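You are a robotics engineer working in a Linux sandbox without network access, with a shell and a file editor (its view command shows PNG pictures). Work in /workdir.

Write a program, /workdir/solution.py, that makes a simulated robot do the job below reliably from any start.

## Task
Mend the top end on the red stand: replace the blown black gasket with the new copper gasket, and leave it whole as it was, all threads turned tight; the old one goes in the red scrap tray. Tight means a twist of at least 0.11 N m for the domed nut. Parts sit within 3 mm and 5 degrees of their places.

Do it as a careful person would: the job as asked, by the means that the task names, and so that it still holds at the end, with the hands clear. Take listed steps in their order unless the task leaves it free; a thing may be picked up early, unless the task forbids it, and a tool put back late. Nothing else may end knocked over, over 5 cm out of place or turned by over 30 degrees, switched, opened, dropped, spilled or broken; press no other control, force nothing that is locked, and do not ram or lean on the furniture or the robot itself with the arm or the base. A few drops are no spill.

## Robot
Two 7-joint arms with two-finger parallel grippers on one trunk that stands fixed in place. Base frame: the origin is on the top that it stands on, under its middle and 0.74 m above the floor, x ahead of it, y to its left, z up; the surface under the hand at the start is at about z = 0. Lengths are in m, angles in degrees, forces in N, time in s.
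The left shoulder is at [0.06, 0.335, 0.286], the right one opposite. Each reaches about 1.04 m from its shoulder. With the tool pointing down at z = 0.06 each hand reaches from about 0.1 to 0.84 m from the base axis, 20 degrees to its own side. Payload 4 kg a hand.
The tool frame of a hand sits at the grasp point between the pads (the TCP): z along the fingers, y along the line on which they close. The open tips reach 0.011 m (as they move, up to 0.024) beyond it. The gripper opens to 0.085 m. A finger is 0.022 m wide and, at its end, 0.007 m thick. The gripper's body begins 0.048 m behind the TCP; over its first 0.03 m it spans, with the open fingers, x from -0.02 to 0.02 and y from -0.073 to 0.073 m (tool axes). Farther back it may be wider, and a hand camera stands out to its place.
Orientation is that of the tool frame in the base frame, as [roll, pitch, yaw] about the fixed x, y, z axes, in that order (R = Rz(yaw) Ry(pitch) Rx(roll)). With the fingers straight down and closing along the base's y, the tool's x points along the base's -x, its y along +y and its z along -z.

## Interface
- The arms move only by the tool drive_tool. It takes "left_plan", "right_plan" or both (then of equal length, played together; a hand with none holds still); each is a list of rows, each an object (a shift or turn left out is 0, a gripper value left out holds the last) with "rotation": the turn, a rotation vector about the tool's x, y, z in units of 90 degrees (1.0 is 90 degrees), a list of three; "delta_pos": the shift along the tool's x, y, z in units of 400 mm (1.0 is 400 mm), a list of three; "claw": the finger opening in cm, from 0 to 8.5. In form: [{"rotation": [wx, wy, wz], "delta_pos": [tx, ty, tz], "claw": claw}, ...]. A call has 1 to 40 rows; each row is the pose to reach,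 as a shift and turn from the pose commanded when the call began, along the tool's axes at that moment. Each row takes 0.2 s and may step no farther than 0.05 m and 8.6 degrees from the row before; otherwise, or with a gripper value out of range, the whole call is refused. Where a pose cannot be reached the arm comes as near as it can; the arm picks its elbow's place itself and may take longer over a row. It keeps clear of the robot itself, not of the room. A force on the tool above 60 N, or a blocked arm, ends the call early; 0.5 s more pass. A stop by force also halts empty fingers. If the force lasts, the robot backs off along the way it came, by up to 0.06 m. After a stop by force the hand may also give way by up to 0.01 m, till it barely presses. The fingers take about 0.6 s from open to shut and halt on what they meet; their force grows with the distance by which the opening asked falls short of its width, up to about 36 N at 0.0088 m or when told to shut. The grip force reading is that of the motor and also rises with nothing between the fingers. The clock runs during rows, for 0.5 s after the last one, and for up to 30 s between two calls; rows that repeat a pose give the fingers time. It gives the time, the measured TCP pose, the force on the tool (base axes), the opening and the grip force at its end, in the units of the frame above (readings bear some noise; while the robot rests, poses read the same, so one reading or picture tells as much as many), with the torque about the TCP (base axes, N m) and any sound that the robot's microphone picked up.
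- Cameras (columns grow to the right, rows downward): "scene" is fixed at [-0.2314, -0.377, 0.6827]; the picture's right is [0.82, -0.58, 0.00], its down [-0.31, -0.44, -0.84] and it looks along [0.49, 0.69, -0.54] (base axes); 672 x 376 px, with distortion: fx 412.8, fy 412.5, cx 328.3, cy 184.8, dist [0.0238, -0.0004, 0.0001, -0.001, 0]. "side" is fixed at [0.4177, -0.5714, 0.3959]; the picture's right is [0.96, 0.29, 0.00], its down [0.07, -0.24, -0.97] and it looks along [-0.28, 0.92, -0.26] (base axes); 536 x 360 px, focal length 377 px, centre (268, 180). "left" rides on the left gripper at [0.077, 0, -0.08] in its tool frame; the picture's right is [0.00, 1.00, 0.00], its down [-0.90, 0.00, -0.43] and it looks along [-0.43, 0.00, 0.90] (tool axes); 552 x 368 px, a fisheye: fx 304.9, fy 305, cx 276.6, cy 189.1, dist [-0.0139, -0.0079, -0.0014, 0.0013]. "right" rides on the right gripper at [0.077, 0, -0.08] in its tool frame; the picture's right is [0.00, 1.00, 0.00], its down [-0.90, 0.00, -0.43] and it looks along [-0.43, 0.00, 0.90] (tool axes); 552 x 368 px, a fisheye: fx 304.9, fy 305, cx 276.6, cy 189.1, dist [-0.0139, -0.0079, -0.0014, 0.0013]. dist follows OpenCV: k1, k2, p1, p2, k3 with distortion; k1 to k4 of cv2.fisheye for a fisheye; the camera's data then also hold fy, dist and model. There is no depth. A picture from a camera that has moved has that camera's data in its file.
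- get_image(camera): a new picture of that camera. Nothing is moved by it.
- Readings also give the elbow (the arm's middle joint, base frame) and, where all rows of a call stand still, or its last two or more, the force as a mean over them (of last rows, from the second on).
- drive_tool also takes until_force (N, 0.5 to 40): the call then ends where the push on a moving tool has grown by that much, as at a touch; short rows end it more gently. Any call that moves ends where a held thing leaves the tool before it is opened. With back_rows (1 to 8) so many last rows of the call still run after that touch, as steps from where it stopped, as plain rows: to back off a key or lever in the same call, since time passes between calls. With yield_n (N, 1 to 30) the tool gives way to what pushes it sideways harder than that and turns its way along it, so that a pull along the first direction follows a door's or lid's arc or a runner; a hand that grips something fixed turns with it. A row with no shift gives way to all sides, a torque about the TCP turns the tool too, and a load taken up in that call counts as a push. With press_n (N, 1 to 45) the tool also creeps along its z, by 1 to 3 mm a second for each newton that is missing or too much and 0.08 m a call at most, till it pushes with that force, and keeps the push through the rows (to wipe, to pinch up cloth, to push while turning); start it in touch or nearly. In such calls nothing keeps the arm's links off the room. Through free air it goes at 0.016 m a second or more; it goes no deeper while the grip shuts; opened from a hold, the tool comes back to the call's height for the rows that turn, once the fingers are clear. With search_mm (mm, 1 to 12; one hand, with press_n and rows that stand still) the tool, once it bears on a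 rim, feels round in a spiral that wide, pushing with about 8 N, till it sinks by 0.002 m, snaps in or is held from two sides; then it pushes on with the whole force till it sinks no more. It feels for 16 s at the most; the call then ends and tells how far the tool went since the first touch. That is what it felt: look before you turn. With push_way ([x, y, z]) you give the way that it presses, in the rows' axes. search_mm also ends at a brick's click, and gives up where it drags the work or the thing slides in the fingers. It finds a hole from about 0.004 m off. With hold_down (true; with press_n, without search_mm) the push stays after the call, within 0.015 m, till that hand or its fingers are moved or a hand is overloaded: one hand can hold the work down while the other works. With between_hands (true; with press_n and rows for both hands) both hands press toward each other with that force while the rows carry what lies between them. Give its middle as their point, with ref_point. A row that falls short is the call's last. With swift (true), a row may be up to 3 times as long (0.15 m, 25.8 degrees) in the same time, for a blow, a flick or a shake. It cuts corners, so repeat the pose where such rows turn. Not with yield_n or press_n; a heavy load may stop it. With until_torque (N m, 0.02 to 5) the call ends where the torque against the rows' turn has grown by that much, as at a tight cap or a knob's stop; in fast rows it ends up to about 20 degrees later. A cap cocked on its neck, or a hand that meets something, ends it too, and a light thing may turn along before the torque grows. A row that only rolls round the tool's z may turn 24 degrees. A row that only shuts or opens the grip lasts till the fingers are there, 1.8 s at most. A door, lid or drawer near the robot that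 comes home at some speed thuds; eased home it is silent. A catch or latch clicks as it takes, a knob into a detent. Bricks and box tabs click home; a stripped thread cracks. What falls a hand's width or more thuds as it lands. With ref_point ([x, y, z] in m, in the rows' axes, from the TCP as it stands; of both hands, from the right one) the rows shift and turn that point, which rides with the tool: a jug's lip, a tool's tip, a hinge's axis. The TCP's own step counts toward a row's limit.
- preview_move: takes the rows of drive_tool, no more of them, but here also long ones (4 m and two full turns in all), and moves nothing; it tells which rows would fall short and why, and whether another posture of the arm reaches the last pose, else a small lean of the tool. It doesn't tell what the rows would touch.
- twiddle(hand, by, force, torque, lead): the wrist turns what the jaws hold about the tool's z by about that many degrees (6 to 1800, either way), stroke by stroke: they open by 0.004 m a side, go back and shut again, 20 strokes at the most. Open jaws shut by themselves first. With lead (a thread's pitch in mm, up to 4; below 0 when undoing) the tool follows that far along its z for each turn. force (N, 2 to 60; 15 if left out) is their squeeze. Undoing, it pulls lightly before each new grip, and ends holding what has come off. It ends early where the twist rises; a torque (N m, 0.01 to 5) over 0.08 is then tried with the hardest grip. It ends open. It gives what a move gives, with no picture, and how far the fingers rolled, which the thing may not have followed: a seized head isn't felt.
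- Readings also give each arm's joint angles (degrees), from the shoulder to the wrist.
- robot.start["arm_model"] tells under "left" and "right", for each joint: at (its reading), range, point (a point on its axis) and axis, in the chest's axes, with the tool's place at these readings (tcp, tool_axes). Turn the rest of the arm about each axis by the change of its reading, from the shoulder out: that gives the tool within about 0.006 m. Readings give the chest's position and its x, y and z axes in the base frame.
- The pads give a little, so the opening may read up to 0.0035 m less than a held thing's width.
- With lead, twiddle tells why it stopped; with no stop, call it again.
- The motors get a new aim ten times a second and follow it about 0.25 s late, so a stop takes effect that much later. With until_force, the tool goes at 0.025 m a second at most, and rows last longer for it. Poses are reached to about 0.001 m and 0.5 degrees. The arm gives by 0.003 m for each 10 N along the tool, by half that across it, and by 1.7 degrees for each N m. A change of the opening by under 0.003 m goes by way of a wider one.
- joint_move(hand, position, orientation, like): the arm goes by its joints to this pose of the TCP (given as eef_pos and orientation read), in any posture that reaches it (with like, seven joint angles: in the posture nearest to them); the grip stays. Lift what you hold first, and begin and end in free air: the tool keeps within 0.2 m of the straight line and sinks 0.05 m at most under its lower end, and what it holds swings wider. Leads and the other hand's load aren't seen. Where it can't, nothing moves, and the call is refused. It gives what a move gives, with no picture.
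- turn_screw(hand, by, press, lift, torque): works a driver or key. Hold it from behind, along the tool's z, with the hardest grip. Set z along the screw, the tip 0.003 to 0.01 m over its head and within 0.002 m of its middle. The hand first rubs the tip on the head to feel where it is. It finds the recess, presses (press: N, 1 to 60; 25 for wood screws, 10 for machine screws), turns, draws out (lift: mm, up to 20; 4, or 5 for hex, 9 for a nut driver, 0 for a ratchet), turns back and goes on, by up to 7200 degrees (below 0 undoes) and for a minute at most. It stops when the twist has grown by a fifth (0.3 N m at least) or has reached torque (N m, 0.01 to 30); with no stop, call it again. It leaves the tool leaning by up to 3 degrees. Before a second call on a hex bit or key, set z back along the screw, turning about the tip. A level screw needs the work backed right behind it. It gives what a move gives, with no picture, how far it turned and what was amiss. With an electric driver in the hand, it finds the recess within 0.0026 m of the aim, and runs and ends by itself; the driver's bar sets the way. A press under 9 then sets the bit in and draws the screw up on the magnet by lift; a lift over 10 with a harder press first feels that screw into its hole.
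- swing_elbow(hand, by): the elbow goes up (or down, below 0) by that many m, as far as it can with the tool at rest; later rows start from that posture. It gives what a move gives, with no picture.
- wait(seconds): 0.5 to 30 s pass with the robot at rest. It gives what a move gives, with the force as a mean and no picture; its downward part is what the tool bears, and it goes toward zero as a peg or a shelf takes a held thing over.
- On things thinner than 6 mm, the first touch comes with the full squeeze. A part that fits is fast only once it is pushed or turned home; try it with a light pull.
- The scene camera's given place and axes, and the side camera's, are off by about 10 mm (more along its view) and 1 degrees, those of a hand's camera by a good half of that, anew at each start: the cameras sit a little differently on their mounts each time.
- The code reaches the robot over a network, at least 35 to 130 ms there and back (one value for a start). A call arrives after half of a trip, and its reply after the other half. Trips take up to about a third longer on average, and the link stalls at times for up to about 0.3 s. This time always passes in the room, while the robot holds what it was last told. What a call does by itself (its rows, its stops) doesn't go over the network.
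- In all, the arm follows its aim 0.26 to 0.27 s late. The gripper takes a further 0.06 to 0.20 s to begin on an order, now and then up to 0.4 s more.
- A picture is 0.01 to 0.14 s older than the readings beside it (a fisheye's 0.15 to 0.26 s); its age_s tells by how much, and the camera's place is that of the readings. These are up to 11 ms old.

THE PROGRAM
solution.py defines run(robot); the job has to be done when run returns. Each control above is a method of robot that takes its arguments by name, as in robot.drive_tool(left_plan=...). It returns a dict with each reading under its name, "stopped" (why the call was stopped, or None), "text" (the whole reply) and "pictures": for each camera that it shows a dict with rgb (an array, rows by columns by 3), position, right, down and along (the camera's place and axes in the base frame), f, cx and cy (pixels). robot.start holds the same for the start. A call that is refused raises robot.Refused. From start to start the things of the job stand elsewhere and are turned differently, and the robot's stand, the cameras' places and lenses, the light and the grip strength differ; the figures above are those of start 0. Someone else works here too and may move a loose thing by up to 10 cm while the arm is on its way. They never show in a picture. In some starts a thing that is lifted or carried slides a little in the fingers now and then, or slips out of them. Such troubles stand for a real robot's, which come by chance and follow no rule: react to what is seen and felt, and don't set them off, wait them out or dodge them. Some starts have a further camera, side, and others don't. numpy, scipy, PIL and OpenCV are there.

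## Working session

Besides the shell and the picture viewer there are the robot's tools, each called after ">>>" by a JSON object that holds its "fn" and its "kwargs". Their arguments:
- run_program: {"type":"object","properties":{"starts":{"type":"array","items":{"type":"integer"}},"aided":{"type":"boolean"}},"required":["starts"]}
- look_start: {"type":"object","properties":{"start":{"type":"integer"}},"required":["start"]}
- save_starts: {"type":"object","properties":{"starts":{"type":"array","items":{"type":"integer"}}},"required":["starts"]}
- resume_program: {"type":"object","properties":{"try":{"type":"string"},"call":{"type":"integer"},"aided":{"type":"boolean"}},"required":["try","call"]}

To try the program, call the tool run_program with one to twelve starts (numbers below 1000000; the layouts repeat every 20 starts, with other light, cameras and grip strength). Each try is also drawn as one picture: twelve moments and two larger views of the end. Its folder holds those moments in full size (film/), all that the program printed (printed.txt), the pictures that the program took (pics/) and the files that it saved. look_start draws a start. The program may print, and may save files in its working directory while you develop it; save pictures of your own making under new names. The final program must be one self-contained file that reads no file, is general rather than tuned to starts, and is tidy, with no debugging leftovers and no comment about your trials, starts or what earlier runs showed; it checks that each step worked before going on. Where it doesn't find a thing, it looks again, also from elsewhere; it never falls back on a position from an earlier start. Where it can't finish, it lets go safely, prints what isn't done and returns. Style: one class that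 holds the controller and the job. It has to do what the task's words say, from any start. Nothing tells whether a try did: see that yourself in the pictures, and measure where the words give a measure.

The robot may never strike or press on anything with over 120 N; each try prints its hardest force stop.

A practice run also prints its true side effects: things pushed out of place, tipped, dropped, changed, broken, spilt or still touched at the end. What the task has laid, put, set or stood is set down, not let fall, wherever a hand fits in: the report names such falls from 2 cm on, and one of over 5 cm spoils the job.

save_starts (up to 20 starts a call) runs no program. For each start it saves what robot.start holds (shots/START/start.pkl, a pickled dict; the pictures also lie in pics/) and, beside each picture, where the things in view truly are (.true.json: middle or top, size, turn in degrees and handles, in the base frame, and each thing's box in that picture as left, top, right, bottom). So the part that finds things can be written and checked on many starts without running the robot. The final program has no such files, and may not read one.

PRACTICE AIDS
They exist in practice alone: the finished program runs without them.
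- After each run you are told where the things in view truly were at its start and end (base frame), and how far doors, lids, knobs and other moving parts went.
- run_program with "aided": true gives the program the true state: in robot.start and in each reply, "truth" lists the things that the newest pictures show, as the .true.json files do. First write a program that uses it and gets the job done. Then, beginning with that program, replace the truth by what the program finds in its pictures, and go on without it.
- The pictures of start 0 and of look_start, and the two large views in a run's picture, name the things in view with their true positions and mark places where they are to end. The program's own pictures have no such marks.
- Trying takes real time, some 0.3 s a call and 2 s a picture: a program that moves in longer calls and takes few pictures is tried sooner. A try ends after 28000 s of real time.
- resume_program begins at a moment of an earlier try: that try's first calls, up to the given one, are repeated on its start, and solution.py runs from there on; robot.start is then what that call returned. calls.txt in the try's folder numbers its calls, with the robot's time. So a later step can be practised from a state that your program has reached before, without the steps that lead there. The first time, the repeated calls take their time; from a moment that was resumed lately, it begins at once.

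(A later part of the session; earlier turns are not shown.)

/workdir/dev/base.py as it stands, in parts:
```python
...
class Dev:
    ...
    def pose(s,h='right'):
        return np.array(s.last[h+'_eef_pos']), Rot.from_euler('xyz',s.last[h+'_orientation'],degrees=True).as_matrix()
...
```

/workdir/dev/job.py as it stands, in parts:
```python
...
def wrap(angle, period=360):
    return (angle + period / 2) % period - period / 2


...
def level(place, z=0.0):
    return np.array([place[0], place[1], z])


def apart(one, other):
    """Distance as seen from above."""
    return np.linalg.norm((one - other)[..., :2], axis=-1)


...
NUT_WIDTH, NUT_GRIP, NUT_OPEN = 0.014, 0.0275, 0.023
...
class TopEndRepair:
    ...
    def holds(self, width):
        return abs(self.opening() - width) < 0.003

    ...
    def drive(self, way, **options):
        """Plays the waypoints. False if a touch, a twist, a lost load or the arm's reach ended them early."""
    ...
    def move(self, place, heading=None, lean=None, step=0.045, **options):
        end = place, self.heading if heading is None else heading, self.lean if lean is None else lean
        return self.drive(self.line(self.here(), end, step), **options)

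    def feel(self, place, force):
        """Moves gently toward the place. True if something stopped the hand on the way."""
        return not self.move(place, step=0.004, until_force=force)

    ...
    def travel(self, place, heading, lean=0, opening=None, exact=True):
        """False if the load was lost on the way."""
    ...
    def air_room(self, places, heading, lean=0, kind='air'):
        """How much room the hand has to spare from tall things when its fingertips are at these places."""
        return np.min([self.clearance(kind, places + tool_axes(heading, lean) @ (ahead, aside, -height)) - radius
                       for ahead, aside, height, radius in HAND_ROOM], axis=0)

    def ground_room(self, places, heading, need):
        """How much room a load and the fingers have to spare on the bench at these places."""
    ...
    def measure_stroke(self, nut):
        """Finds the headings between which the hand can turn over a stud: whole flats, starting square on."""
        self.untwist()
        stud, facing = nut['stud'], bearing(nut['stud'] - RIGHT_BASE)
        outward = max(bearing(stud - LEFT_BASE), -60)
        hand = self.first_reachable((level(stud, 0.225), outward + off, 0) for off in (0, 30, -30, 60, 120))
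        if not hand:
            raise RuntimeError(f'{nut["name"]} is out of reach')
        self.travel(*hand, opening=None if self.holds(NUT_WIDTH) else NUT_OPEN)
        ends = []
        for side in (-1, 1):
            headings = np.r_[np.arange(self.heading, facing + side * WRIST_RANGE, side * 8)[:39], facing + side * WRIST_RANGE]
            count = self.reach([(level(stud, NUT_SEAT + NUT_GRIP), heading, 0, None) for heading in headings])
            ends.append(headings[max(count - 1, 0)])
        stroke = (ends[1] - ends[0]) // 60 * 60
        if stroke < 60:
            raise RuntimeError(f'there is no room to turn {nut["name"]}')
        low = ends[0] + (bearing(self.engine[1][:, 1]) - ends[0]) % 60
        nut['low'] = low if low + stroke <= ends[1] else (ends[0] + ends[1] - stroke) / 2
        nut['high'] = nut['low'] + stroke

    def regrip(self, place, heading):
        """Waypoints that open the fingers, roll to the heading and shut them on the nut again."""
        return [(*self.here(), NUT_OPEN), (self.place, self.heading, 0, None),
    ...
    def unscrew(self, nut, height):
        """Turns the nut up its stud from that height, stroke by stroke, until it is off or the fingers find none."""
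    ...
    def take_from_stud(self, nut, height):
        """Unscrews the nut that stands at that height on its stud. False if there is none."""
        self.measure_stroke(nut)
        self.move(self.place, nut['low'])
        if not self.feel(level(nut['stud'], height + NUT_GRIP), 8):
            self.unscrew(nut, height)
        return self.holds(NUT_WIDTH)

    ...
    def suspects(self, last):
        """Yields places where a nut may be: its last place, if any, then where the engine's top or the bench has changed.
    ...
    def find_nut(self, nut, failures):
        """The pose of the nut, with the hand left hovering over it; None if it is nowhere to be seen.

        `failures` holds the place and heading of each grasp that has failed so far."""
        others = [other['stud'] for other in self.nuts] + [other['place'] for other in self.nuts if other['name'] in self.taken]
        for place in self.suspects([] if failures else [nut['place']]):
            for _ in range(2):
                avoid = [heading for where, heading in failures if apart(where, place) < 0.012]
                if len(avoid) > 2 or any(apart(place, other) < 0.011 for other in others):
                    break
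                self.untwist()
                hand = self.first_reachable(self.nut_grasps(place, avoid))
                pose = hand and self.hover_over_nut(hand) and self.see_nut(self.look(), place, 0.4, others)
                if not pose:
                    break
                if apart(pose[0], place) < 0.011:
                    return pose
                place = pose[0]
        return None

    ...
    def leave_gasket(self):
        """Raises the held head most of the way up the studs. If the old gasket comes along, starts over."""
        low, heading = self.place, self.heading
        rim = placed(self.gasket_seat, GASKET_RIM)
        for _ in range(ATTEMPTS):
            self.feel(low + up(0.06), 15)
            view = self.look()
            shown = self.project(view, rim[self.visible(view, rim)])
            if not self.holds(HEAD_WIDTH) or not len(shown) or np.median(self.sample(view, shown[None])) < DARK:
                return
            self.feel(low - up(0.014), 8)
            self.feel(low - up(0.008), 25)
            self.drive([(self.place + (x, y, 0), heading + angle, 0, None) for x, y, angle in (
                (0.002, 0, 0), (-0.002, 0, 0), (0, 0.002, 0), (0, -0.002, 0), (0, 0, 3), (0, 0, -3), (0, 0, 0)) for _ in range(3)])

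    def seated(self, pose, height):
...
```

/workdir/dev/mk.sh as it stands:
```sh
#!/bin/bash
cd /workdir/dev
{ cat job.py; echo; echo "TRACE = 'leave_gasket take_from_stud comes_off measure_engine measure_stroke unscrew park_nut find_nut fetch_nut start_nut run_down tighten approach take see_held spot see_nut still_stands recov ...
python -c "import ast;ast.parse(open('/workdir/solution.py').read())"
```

View /workdir/pics/n112.png

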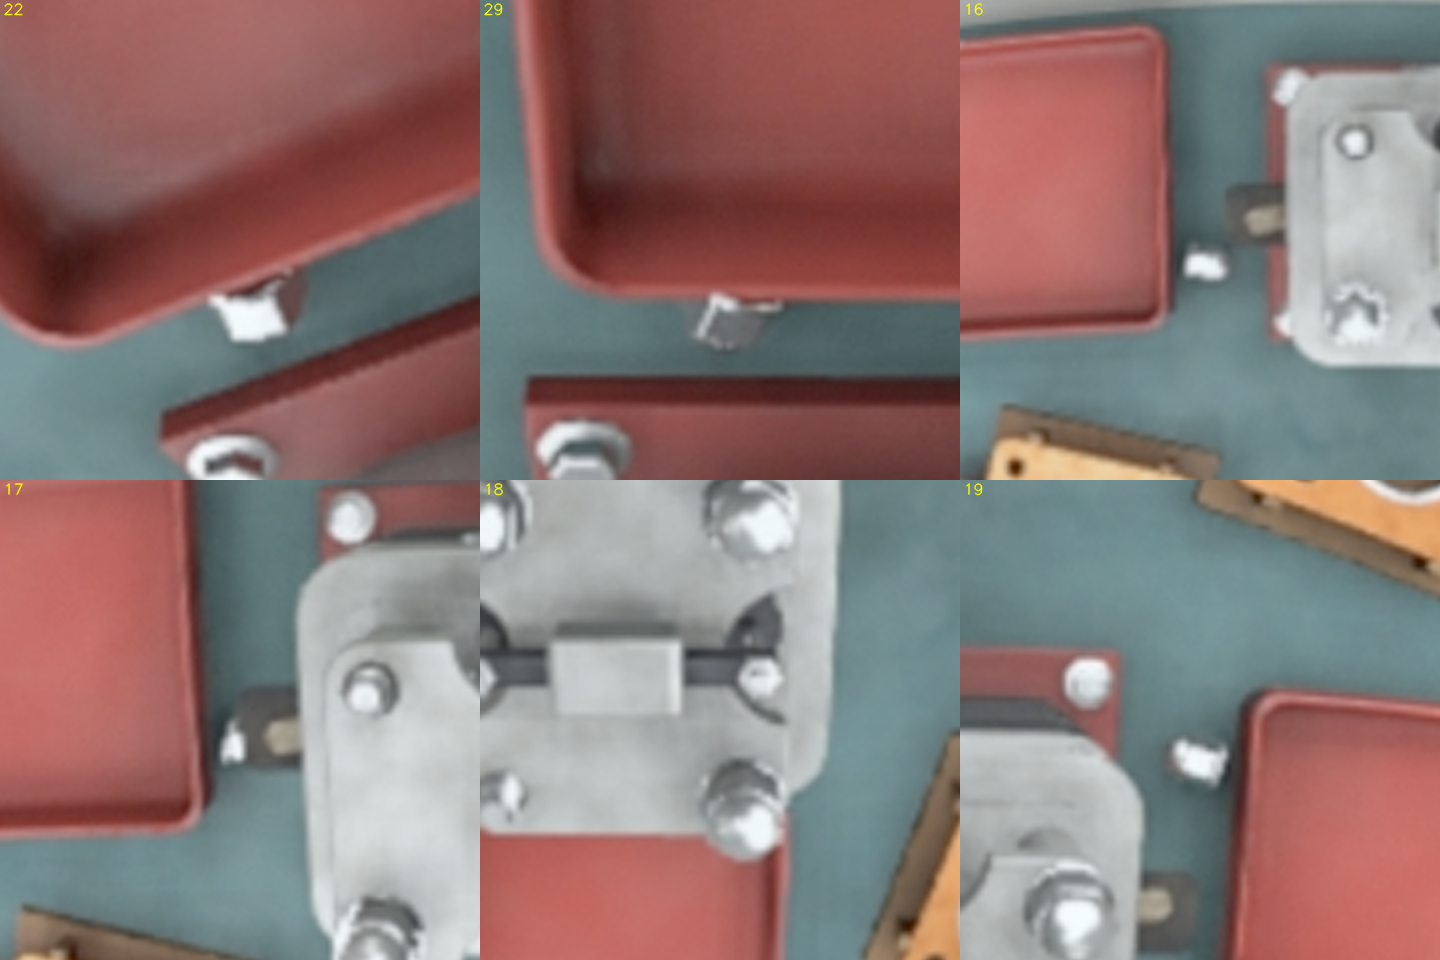

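```bash
cd /workdir/dev; cat > p17.py <<'E'
s=open('job.py').read()
def rep(a,b):
    global s
    assert s.count(a)==1,(s.count(a),a)
    s=s.replace(a,b)
rep('''        """Finds the headings between which the hand can turn over a stud: whole flats, starting square on."""
''','''        """Goes over a stud and finds the headings between which the hand can turn there: whole flats, starting square on.

        False if the nut in the fingers is lost on the way."""
''')
rep('''        self.travel(*hand, opening=None if self.holds(NUT_WIDTH) else NUT_OPEN)
        ends = []
''','''        if not self.travel(*hand, opening=None if self.holds(NUT_WIDTH) else NUT_OPEN):
            return False
        ends = []
''')
rep('''        nut['high'] = nut['low'] + stroke

''','''        nut['high'] = nut['low'] + stroke
        return True

''')
rep('''        self.measure_stroke(nut)
        self.move(self.place, nut['low'])
        if not self.feel(level(nut['stud'], height + NUT_GRIP), 8):
            self.unscrew(nut, height)
''','''        if self.measure_stroke(nut):
            self.move(self.place, nut['low'])
            if not self.feel(level(nut['stud'], height + NUT_GRIP), 8):
                self.unscrew(nut, height)
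''')
rep('''        self.measure_stroke(nut)
        if not (self.holds(NUT_WIDTH) and self.move(self.place, nut['high'])
''','''        if not (self.measure_stroke(nut) and self.holds(NUT_WIDTH) and self.move(self.place, nut['high'])
''')
rep('''        `failures` holds the place and heading of each grasp that has failed so far."""
        others = [other['stud'] for other in self.nuts] + [other['place'] for other in self.nuts if other['name'] in self.taken]
        for place in self.suspects([] if failures else [nut['place']]):
            for _ in range(2):
                avoid = [heading for where, heading in failures if apart(where, place) < 0.012]
''','''        `failures` holds the place and heading of each grasp that has failed so far. After one, or after
        a look in vain, the hand comes at that place from another side."""
        others = [other['stud'] for other in self.nuts] + [other['place'] for other in self.nuts if other['name'] in self.taken]
        in_vain = []
        for place in self.suspects([] if failures else [nut['place']]):
            for _ in range(2):
                avoid = [heading for where, heading in failures + in_vain if apart(where, place) < 0.012]
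''')
rep('''                if not pose:
                    break
                if apart(pose[0], place) < 0.011:
''','''                if not pose:
                    in_vain.append((place, self.heading))
                    break
                if apart(pose[0], place) < 0.011:
''')
open('job.py','w').write(s)
E
python p17.py; cp job.py job_v10.py; awk 'length>130{print FILENAME": "FNR": "length}' job.py; python -m pyflakes job.py 2>&1 | head; sed -n 1,60p mock2.py
```

```text
job.py: 755: 136
job.py: 767: 131
job.py: 1236: 131
python3.13: No module named pyflakes
from t0 import *
import os
if os.environ.get('SOL'):
    os.makedirs('/tmp/mock',exist_ok=True); os.chdir('/tmp/mock'); exec(open('/workdir/solution.py').read())
import random
class World:
    class Refused(Exception): pass
    def __init__(s,n,P,slip=()):
        s.start=pickle.load(open(f'/workdir/shots/{n%20}/start.pkl','rb')); s.l={k:v for k,v in s.start.items() if k!='pictures'}
        s.p=np.array(s.l['right_eef_pos']); s.R=Rotation.from_euler('xyz',s.l['right_orientation'],degrees=True).as_matrix()
        s.h=s.l['right_joint angles'][6]+bearing(s.p-RIGHT_BASE); s.o=0.085; s.t=0; s.calls=0; s.held=None; s.mz=0; s.E=eng(n); T=things(n); s.maxrot=0
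        g=T['new copper gasket']; R=turn('z',g['yaw']+90)
        s.poses={'head':(s.E+up(HEAD_SEAT),np.eye(3)),'old gasket':(s.E+up(GASKET_SEAT),np.eye(3)),'new gasket':(np.array(g['centre'])+R@[0,0.0105,-0.001],R),'scrap tray':(level(T['scrap tray']['top']),turn('z',T['scrap tray']['yaw']+90)),'top end':(s.E,np.eye(3))}
        s.nuts=[{'p':s.E+[x/1000,y/1000,NUT_SEAT],'t':0.} for x,y in STUDS]; s.slip=list(slip); s.log=[]
    def out(s,stopped=None):
        s.l.update(right_eef_pos=s.p.tolist(),right_orientation=Rotation.from_matrix(s.R).as_euler('xyz',degrees=True).tolist(),right_opening=s.o,right_grasp_force=30 if s.held else 0,stopped=stopped,right_moment=[0,0,s.mz],t=s.t)
        s.l['right_joint angles']=[bearing(s.p-RIGHT_BASE)]+[0,0,70,0,60]+[s.h-bearing(s.p-RIGHT_BASE)]; assert abs(s.l['right_joint angles'][6])<170,s.l['right_joint angles']; return dict(s.l)
    def floor(s,name,p):
        if apart(p,s.E)<0.01: return HEAD_SEAT if name=='head' else GASKET_SEAT
        return 0.004 if apart(p,s.poses['scrap tray'][0])<0.05 else 0
    def letgo(s):
        if isinstance(s.held,dict):
            if s.held['t'] is None: s.log.append(('nut drop',round(s.held['p'][2],4))); s.held['p']=level(s.held['p'])
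        elif s.held:
            n=s.held[0]; p,R=s.poses[n]; f=s.floor(n,p); s.log.append((n,round(p[2]-f,4))); s.poses[n]=level(p,f),turn('z',bearing(R[:,0]))
        s.held=None
    def claw(s,o):
        if s.held:
            if o>s.o: s.letgo(); s.o=o
            return
        s.o=o
        if o>0.005: return
        for n in s.nuts:
            if apart(n['p'],s.p)<0.004 and abs(s.p[2]-NUT_GRIP-n['p'][2])<0.006: s.held=n; s.o=NUT_WIDTH; s.dz=s.p[2]-n['p'][2]; return
        for n,g,w in(('head',HEAD_GRIP,HEAD_WIDTH),('old gasket',TAB_GRIP,TAB_WIDTH),('new gasket',TAB_GRIP,TAB_WIDTH)):
            p,R=s.poses[n]
            if np.linalg.norm(p+R@g-s.p-(0 if n=='head' else 0.017)*s.R[:,2])<0.009: s.held=(n,(p-s.p)@s.R,s.R.T@R); s.o=w; return
    def drive_tool(s,right_plan,until_force=None,until_torque=None,**kw):
        assert 0<len(right_plan)<=40; json.dumps(right_plan); s.calls+=1; s.t+=0.6
        p=np.zeros(3);Q=Rotation.identity();p0,R0=s.p,s.R
        for r in right_plan:
            q=np.array(r['delta_pos'])*.4;W=Rotation.from_rotvec(np.array(r['rotation'])*90,degrees=True); w=(Q.inv()*W).as_rotvec(degrees=True); s.maxrot=max(s.maxrot,np.linalg.norm(r['rotation'])*90)
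            assert np.linalg.norm(q-p)<=0.05 and (np.linalg.norm(w)<=8.6 or (np.hypot(*w[:2])<0.5 and abs(w[2])<=24 and np.linalg.norm(q-p)<0.002)),(q-p,w)
            s.t+=max(0.2,np.linalg.norm(q-p)/0.025 if until_force else 0); p,Q=q,W
            s.p=p0+R0@p; s.R=R0@Q.as_matrix(); dh=wrap(bearing(s.R[:,1])+90-s.h); s.h+=dh; s.mz=0
            if 'claw' in r:
                assert 0<=r['claw']<=8.5; s.t+=0.3*(abs(r['claw']/100-s.o)>0.003); s.claw(r['claw']/100)
            force='the force on the tool changed by as much as was asked; the commanded pose now lies on the row\'s line'
            if isinstance(s.held,dict):
                n=s.held
                if n['t'] is not None:
                    n['t']+=dh; n['p'][2]=NUT_SEAT+PITCH*max(n['t'],0)/360
                    if n['t']<0:
                        s.mz=-n['t']*0.012
                        if until_torque and s.mz>until_torque: return s.out('measured')
                    if n['t']>2230: n['t']=None
                    elif until_force and s.p[2]-s.dz-n['p'][2]>0.002: s.p[2]=n['p'][2]+s.dz+0.002; return s.out(force)
                else:
                    f=THREAD_START if any(apart(s.p,s.E+[x/1000,y/1000,0])<0.003 for x,y in STUDS) else 0
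                    n['p']=s.p-up(s.dz)
```

```bash
cd /workdir/dev; cat > p18.py <<'E'
s=open('job.py').read()
def rep(a,b):
    global s
    assert s.count(a)==1,(s.count(a),a)
    s=s.replace(a,b)
rep('''        if self.measure_stroke(nut):
            self.move(self.place, nut['low'])
            if not self.feel(level(nut['stud'], height + NUT_GRIP), 8):
                self.unscrew(nut, height)
''','''        self.measure_stroke(nut)
        self.move(self.place, nut['low'])
        if not self.feel(level(nut['stud'], height + NUT_GRIP), 8):
            self.unscrew(nut, height)
''')
open('job.py','w').write(s)
E
python p18.py; awk 'length>120{print FNR": "length": "$0}' job.py | cut -c1-170; sed -n 60,100p mock2.py
```

```text
144: 126: CASTING_LINES = np.vstack([plate(45.9, -50, 57, 14, 36.5), mirrored(edge(0, 47, 22.7, 47, 40), edge(22.7, 39, 22.7, 47, 40))])
153: 122: CYLINDER_SOLIDS = [[(-45, -49, 12), (45, 56, 94)], *([(x - 4.5, y - 4.5, 99), (x + 4.5, y + 4.5, 185)] for x, y in STUDS)]
158: 125:               [*HEAD_SOLIDS + [0, 0, 97], *CYLINDER_SOLIDS, *([(x - 9, y - 9, 174), (x + 9, y + 9, 191)] for x, y in STUDS)])
177: 123: NUT_POSTURES = [turn('z', yaw) for yaw in range(0, 60, 15)] + [turn('z', yaw) @ turn('y', 98) for yaw in range(0, 360, 15)]
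187: 123: HAND_ROOM = [*((0, 0, height, 0.05) for height in (0.1, 0.17, 0.24, 0.31)), *((0, y, 0.065, 0.024) for y in (-0.05, 0.05)),
189: 126: NUT_ROOM = {'discs': [(0, 0, 0.016), (0, -0.015, 0.014), (0, 0.015, 0.014)], 'height': NUT_GRIP, 'radius': 0.016, 'ease': 0.2}
207: 122:         self.nuts = []              # each with its 'stud' and, while it is off, the 'place' where it was last known to be
310: 130:         """Corners from the pose up to the height. On the way a hand far out draws in, and one leaning for a nut rights itself."""
331: 128:         turning = [(hub, np.clip(pose[1], facing - WRIST_RANGE, facing + WRIST_RANGE), pose[2]) for pose in (rise[-1], fall[0])]
333: 126:         if detour or min(apart(self.place, RIGHT_BASE), apart(place, RIGHT_BASE)) < 0.36 and abs(heading - self.heading) > 60:
520: 122:         across, along = (((self.sample(view, (pixels + way)[None]) - self.sample(view, (pixels - way)[None])) ** 2).sum(2)
539: 125:         return view, seen, pixels + offsets[:, None] * normals, normals, np.clip(at / 0.06 - 0.15, 0, 1) * (merit.max(1) > 0)
553: 123:             return (pose[0] + change[:3], pose[1] @ Rotation.from_rotvec(change[3:6]).as_matrix()), self.mount + change[6:]
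562: 127:         pose, self.mount = unpack(least_squares(misses, np.zeros(free.sum()), loss='cauchy', f_scale=tolerance, max_nfev=15).x)
605: 123:         """The part's pose in this picture: seated, caught on the studs, or else lying on the bench or on something low."""
617: 126:             leans = [(0, 0)] if model is HEAD else [(0, 0), (0, 12), (0, -12), *((x, 0) for x in (10, -10, 20, -20, 30, -30))]
618: 122:             hanging = ((seat[0] + up(z), seat[1] @ turn('xy', lean)) for z in np.arange(0, 0.095, 0.01) for lean in leans)
627: 126:         return max(filter(None, poses), key=lambda pose: self.agreement(view, model, pose) - 0.004 * tilt(pose), default=None)
630: 126:         """The pose of one piece of the head that stands on the bench at about that pose; None if it does not show plainly."""
676: 130:             score = allowed * cv2.matchTemplate(field, stamp / np.linalg.norm(stamp), cv2.TM_CCORR) / strength + 0.04 * axes[2, 2]
682: 121:         """Places at that height where something of a nut's size differs within the pairs of pictures, plainest first."""
692: 122:             total += np.maximum(cv2.GaussianBlur(differing, (0, 0), 5) - 1.5 * cv2.GaussianBlur(differing, (0, 0), 14), 0)
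696: 129:         return [middle + (grid[column], grid[row], 0) for row, column in sorted(peaks, key=lambda peak: -plainness[tuple(peak)])]
731: 123:         return ndimage.map_coordinates(self.bench[kind], (points - self.bench['points'][0, 0])[:, 1::-1].T / CELL, order=1)
755: 136:         merits = np.min([[np.minimum(self.air_room(places, heading + turned, leaning), self.ground_room(places, heading + turned, need))
757: 127:         awkward = np.maximum([apart(places, RIGHT_BASE) - 0.6, 0.25 - apart(places, LEFT_BASE), 0.16 - places[:, 0]], 0).sum(0)
758: 127:         merits = np.where(merits > 0, np.minimum(merits, 0.012) - 0.04 * apart(places, near) - need['ease'] * awkward, -np.inf)
763: 125:             hands = [self.first_reachable([pinching(level(places[best], need['height']), headings[which] + turned, leaning)])
767: 131:             merits[np.ix_(np.abs(wrap(np.subtract(headings, headings[which]))) < 20, apart(places, places[best]) < 0.03)] = -np.inf
814: 129:         for heading, ahead, height in ((180, -0.01, 0.3), (90, -0.01, 0.3), (0, -0.01, 0.3), (0, 0.08, 0.34), (-90, -0.01, 0.3)):
830: 121:         self.nuts = [{'name': f'nut {number}', 'stud': stud} for number, stud in enumerate(placed(pose, STUD_PLACES), 1)]
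835: 121:         self.taken[HEAD['name']] = self.choose_spot(pose[0], HEAD_ROOM, self.head_headings(pose))[0], HEAD_ROOM['radius']
841: 122:         """Goes over a stud and finds the headings between which the hand can turn there: whole flats, starting square on.
854: 126:             headings = np.r_[np.arange(self.heading, facing + side * WRIST_RANGE, side * 8)[:39], facing + side * WRIST_RANGE]
926: 121:         """What room the hand and the open fingers have to spare for taking a nut here, on the bench or on the engine."""
927: 123:         corners = place + np.array([(x, y, 0) for x in (-0.011, 0, 0.011) for y in (-0.021, 0.021)]) @ turn('z', heading).T
931: 126:             hand, fingers = 1 if lean == 0 else -1, np.min([apart(corners, nut['stud']) for nut in self.nuts], axis=0) - 0.011
956: 122:         """Yields places where a nut may be: its last place, if any, then where the engine's top or the bench has changed.
974: 128:         others = [other['stud'] for other in self.nuts] + [other['place'] for other in self.nuts if other['name'] in self.taken]
1032: 121:             on_stud = apart(nut['place'], nut['stud']) < 0.05 and not failures and self.take_from_stud(nut, THREAD_START)
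1134: 121:                 self.travel(level(nut['stud'], 0.225), nut['high'] - (nut['high'] - nut['flats']) % 60, opening=NUT_OPEN)
1167: 123:         """Hovers over the part's grip, having seen the part from there or else from afar. Gives its pose and the grasp."""
1236: 131:                 (0.002, 0, 0), (-0.002, 0, 0), (0, 0.002, 0), (0, -0.002, 0), (0, 0, 3), (0, 0, -3), (0, 0, 0)) for _ in range(3)])
1266: 124:         if not (self.holds(HEAD_WIDTH) and self.set_down(HEAD['name'], self.engine[0], need, [self.heading], self.lean, 8)):
1280: 123:         """Looks whether the rocker carrier has shifted on the head below the hand. If so, sets it right and gives True."""
1323: 128:             hand = self.first_reachable((place, heading, min(lean, most)) for most in (30, 8) for place, heading, lean in goals)
                    n['p']=s.p-up(s.dz)
                    if n['p'][2]<=f+1e-4 and f and dh<0: n['t']=2200.
                    if n['p'][2]<f and until_force: s.p[2]=f+s.dz; n['p'][2]=f; return s.out(force)
            elif s.held:
                n,a,b=s.held; s.poses[n]=s.p+s.R@a,s.R@b; f=s.floor(n,s.poses[n][0])
                if s.poses[n][0][2]<f-0.0005:
                    assert until_force,(n,s.poses[n][0]); s.p[2]+=f-s.poses[n][0][2]; s.poses[n]=s.p+s.R@a,s.R@b; return s.out(force)
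            if s.held and s.slip and s.t>s.slip[0] and s.p[2]>0.235 and not (isinstance(s.held,dict) and s.held['t'] is not None):
                s.slip.pop(0); s.letgo(); s.o=0; return s.out('the held thing left the tool; measured')
        return s.out()
    def joint_move(s,**k): json.dumps(k); return s.out()
    def preview_move(s,right_plan): assert len(right_plan)<=40; json.dumps(right_plan); return {}
    def get_image(s,camera): return {'pictures':{'right':s.pic}}
class M(TopEndRepair):
    def look(s):
        if not s.queue: return 'mock'
        p=s.queue.pop(0); s.world.pic=p; keep=s.reading; s.reading=p; v=super().look(); s.reading=keep; return v
    def best_fit(s,v,m,g,free,least=0.5):
        if v!='mock': return super().best_fit(v,m,g,free)
        return s.world.poses.get(m['name'], s.world.poses['head'])
    def spot(s,v,m,near,r):
        if v!='mock': return super().spot(v,m,near,r)
        p=s.world.poses[m['name']]; return p if apart(p[0],near)<r else None
    def leave_gasket(s): pass
    def route(s,p,h,l,detour=False): return super().route(p,h,l) if abs(h-bearing(p-RIGHT_BASE))<160 else None
    def see_nut(s,v,near,least,others=()): return ([(level(n["p"]),np.eye(3)) for n in s.world.nuts if n["p"][2]<0.01 and apart(n["p"],near)<0.014]+[None])[0]
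    def changes(s,v,floor,least): return [level(n["p"]) for n in s.world.nuts if n["p"][2]<0.01 and floor==0]
if __name__=='__main__':
  for a in sys.argv[1:]:
    n,*slip=map(int,a.split(',')); P=load(f'012_start{n}'); w=World(n,P,slip); c=M(Spy(w) if os.environ.get('SOL') else w); c.world=w; c.queue=P[:6]; c.repair(); print(n,round(w.t),w.calls,round(w.maxrot),w.log,[round(x['t'] or 0) for x in w.nuts])
```

```bash
cd /workdir/dev; cat > p19.py <<'E'
s=open('job.py').read()
def rep(a,b):
    global s
    assert s.count(a)==1,(s.count(a),a)
    s=s.replace(a,b)
rep('''        merits = np.min([[np.minimum(self.air_room(places, heading + turned, leaning), self.ground_room(places, heading + turned, need))
                          for heading in headings] for turned, leaning in ways], axis=0)
''','''        merits = np.min([[np.minimum(self.air_room(places, heading + turned, leaning),
                                     self.ground_room(places, heading + turned, need))
                          for heading in headings] for turned, leaning in ways], axis=0)
''')
rep('''            merits[np.ix_(np.abs(wrap(np.subtract(headings, headings[which]))) < 20, apart(places, places[best]) < 0.03)] = -np.inf
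''','''            alike = np.abs(wrap(np.subtract(headings, headings[which]))) < 20
            merits[np.ix_(alike, apart(places, places[best]) < 0.03)] = -np.inf
''')
rep('''            self.drive([(self.place + (x, y, 0), heading + angle, 0, None) for x, y, angle in (
                (0.002, 0, 0), (-0.002, 0, 0), (0, 0.002, 0), (0, -0.002, 0), (0, 0, 3), (0, 0, -3), (0, 0, 0)) for _ in range(3)])
''','''            rubs = (0.002, 0, 0), (-0.002, 0, 0), (0, 0.002, 0), (0, -0.002, 0), (0, 0, 3), (0, 0, -3), (0, 0, 0)
            self.drive([(self.place + (x, y, 0), heading + angle, 0, None) for x, y, angle in rubs for _ in range(3)])
''')
open('job.py','w').write(s)
E
python p19.py; cp job.py job_v10.py
sed -i 's/    def leave_gasket(s): pass/    def leave_gasket(s): pass\n    def straighten_carrier(s,pose): return False/' mock2.py
timeout 500 python mock2.py 1 2,200 2>&1 | tail -20; ./mk.sh straighten_carrier; tail -5 ../solution.py
```

```text
    ~~~~^^
  File "/workdir/dev/job.py", line 800, in survey
    if view and self.measure_engine(view):
                ~~~~~~~~~~~~~~~~~~~^^^^^^
  File "/workdir/dev/job.py", line 808, in measure_engine
    for place, axes in self.search(overview, ENGINE, level(self.place), 0.26) for side in (0, 180)]
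                       ~~~~~~~~~~~^^^^^^^^^^^^^^^^^^^^^^^^^^^^^^^^^^^^^^^^^^^
  File "/workdir/dev/job.py", line 577, in search
    image, valid = self.from_above(view, middle + up(z), grid)
                   ~~~~~~~~~~~~~~~^^^^^^^^^^^^^^^^^^^^^^^^^^^^
  File "/workdir/dev/job.py", line 498, in from_above
    return self.sample(view, self.project(view, points)), self.visible(view, points, **screens)
                             ~~~~~~~~~~~~^^^^^^^^^^^^^^
  File "/workdir/dev/job.py", line 470, in project
    place, axes = self.camera(view, mount)
                  ~~~~~~~~~~~^^^^^^^^^^^^^
  File "/workdir/dev/job.py", line 467, in camera
    return view['position'] + view['axes'] @ mount[:3], view['axes'] @ Rotation.from_rotvec(mount[3:]).as_matrix()
           ~~~~^^^^^^^^^^^^
TypeError: string indices must be integers, not 'str'
    if hasattr(TopEndRepair, _name): traced(_name)
def run(robot):
    try: TopEndRepair(Spy(robot)).repair()
    except Exception:
        print(traceback.format_exc()[-900:]); print(traceback.format_exc(), file=LOG)
```

```bash
cd /workdir/dev; timeout 500 python mock2.py 1 2>&1 | tail -20 | cut -c1-250; timeout 500 python mock2.py 1,200 1,420 2>&1 | tail -20 | cut -c1-250; ls ../runs | grep ^012
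```

```text
nut 1 is tight: 0.42 N m
nut 2 is tight: 0.42 N m
nut 3 is tight: 0.42 N m
nut 4 is tight: 0.42 N m
The top end is mended.
1 848 270 300 [('nut drop', np.float64(0.0)), ('nut drop', np.float64(0.0)), ('nut drop', np.float64(0.0)), ('nut drop', np.float64(0.0)), ('head', np.float64(0.0)), ('old gasket', np.float64(0.0)), ('new gasket', np.float64(0.0)), ('head', np.float6
The nut has slipped out of the fingers.
nut 3 is not where it should be: looking for it.
Could not take off the nuts: nut 3 is nowhere to be seen.
nut 3 is not where it should be: looking for it.
Could not take off the nuts: nut 3 is nowhere to be seen.
nut 3 is not where it should be: looking for it.
Could not take off the nuts: nut 3 is nowhere to be seen.
Stopped. Not done: take off the nuts, lift off the head, put the old gasket in the scrap tray, lay the new gasket, put the head back, screw on the nuts, check that the nuts are tight, inspect the work.
1 466 130 300 [('nut drop', np.float64(0.0)), ('nut drop', np.float64(0.0)), ('nut drop', np.float64(0.2085))] [0, 0, 0, 0]
The head has slipped out of the fingers.
nut 1 is tight: 0.42 N m
nut 2 is tight: 0.42 N m
nut 3 is tight: 0.42 N m
nut 4 is tight: 0.42 N m
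The top end is mended.
1 868 280 300 [('nut drop', np.float64(0.0)), ('nut drop', np.float64(0.0)), ('nut drop', np.float64(0.0)), ('nut drop', np.float64(0.0)), ('head', np.float64(0.0)), ('old gasket', np.float64(0.0)), ('new gasket', np.float64(0.0)), ('head', np.float6
012_start1
012_start17
012_start19
012_start23
012_start24
012_start46
012_start50
012_start7
012_start8
```

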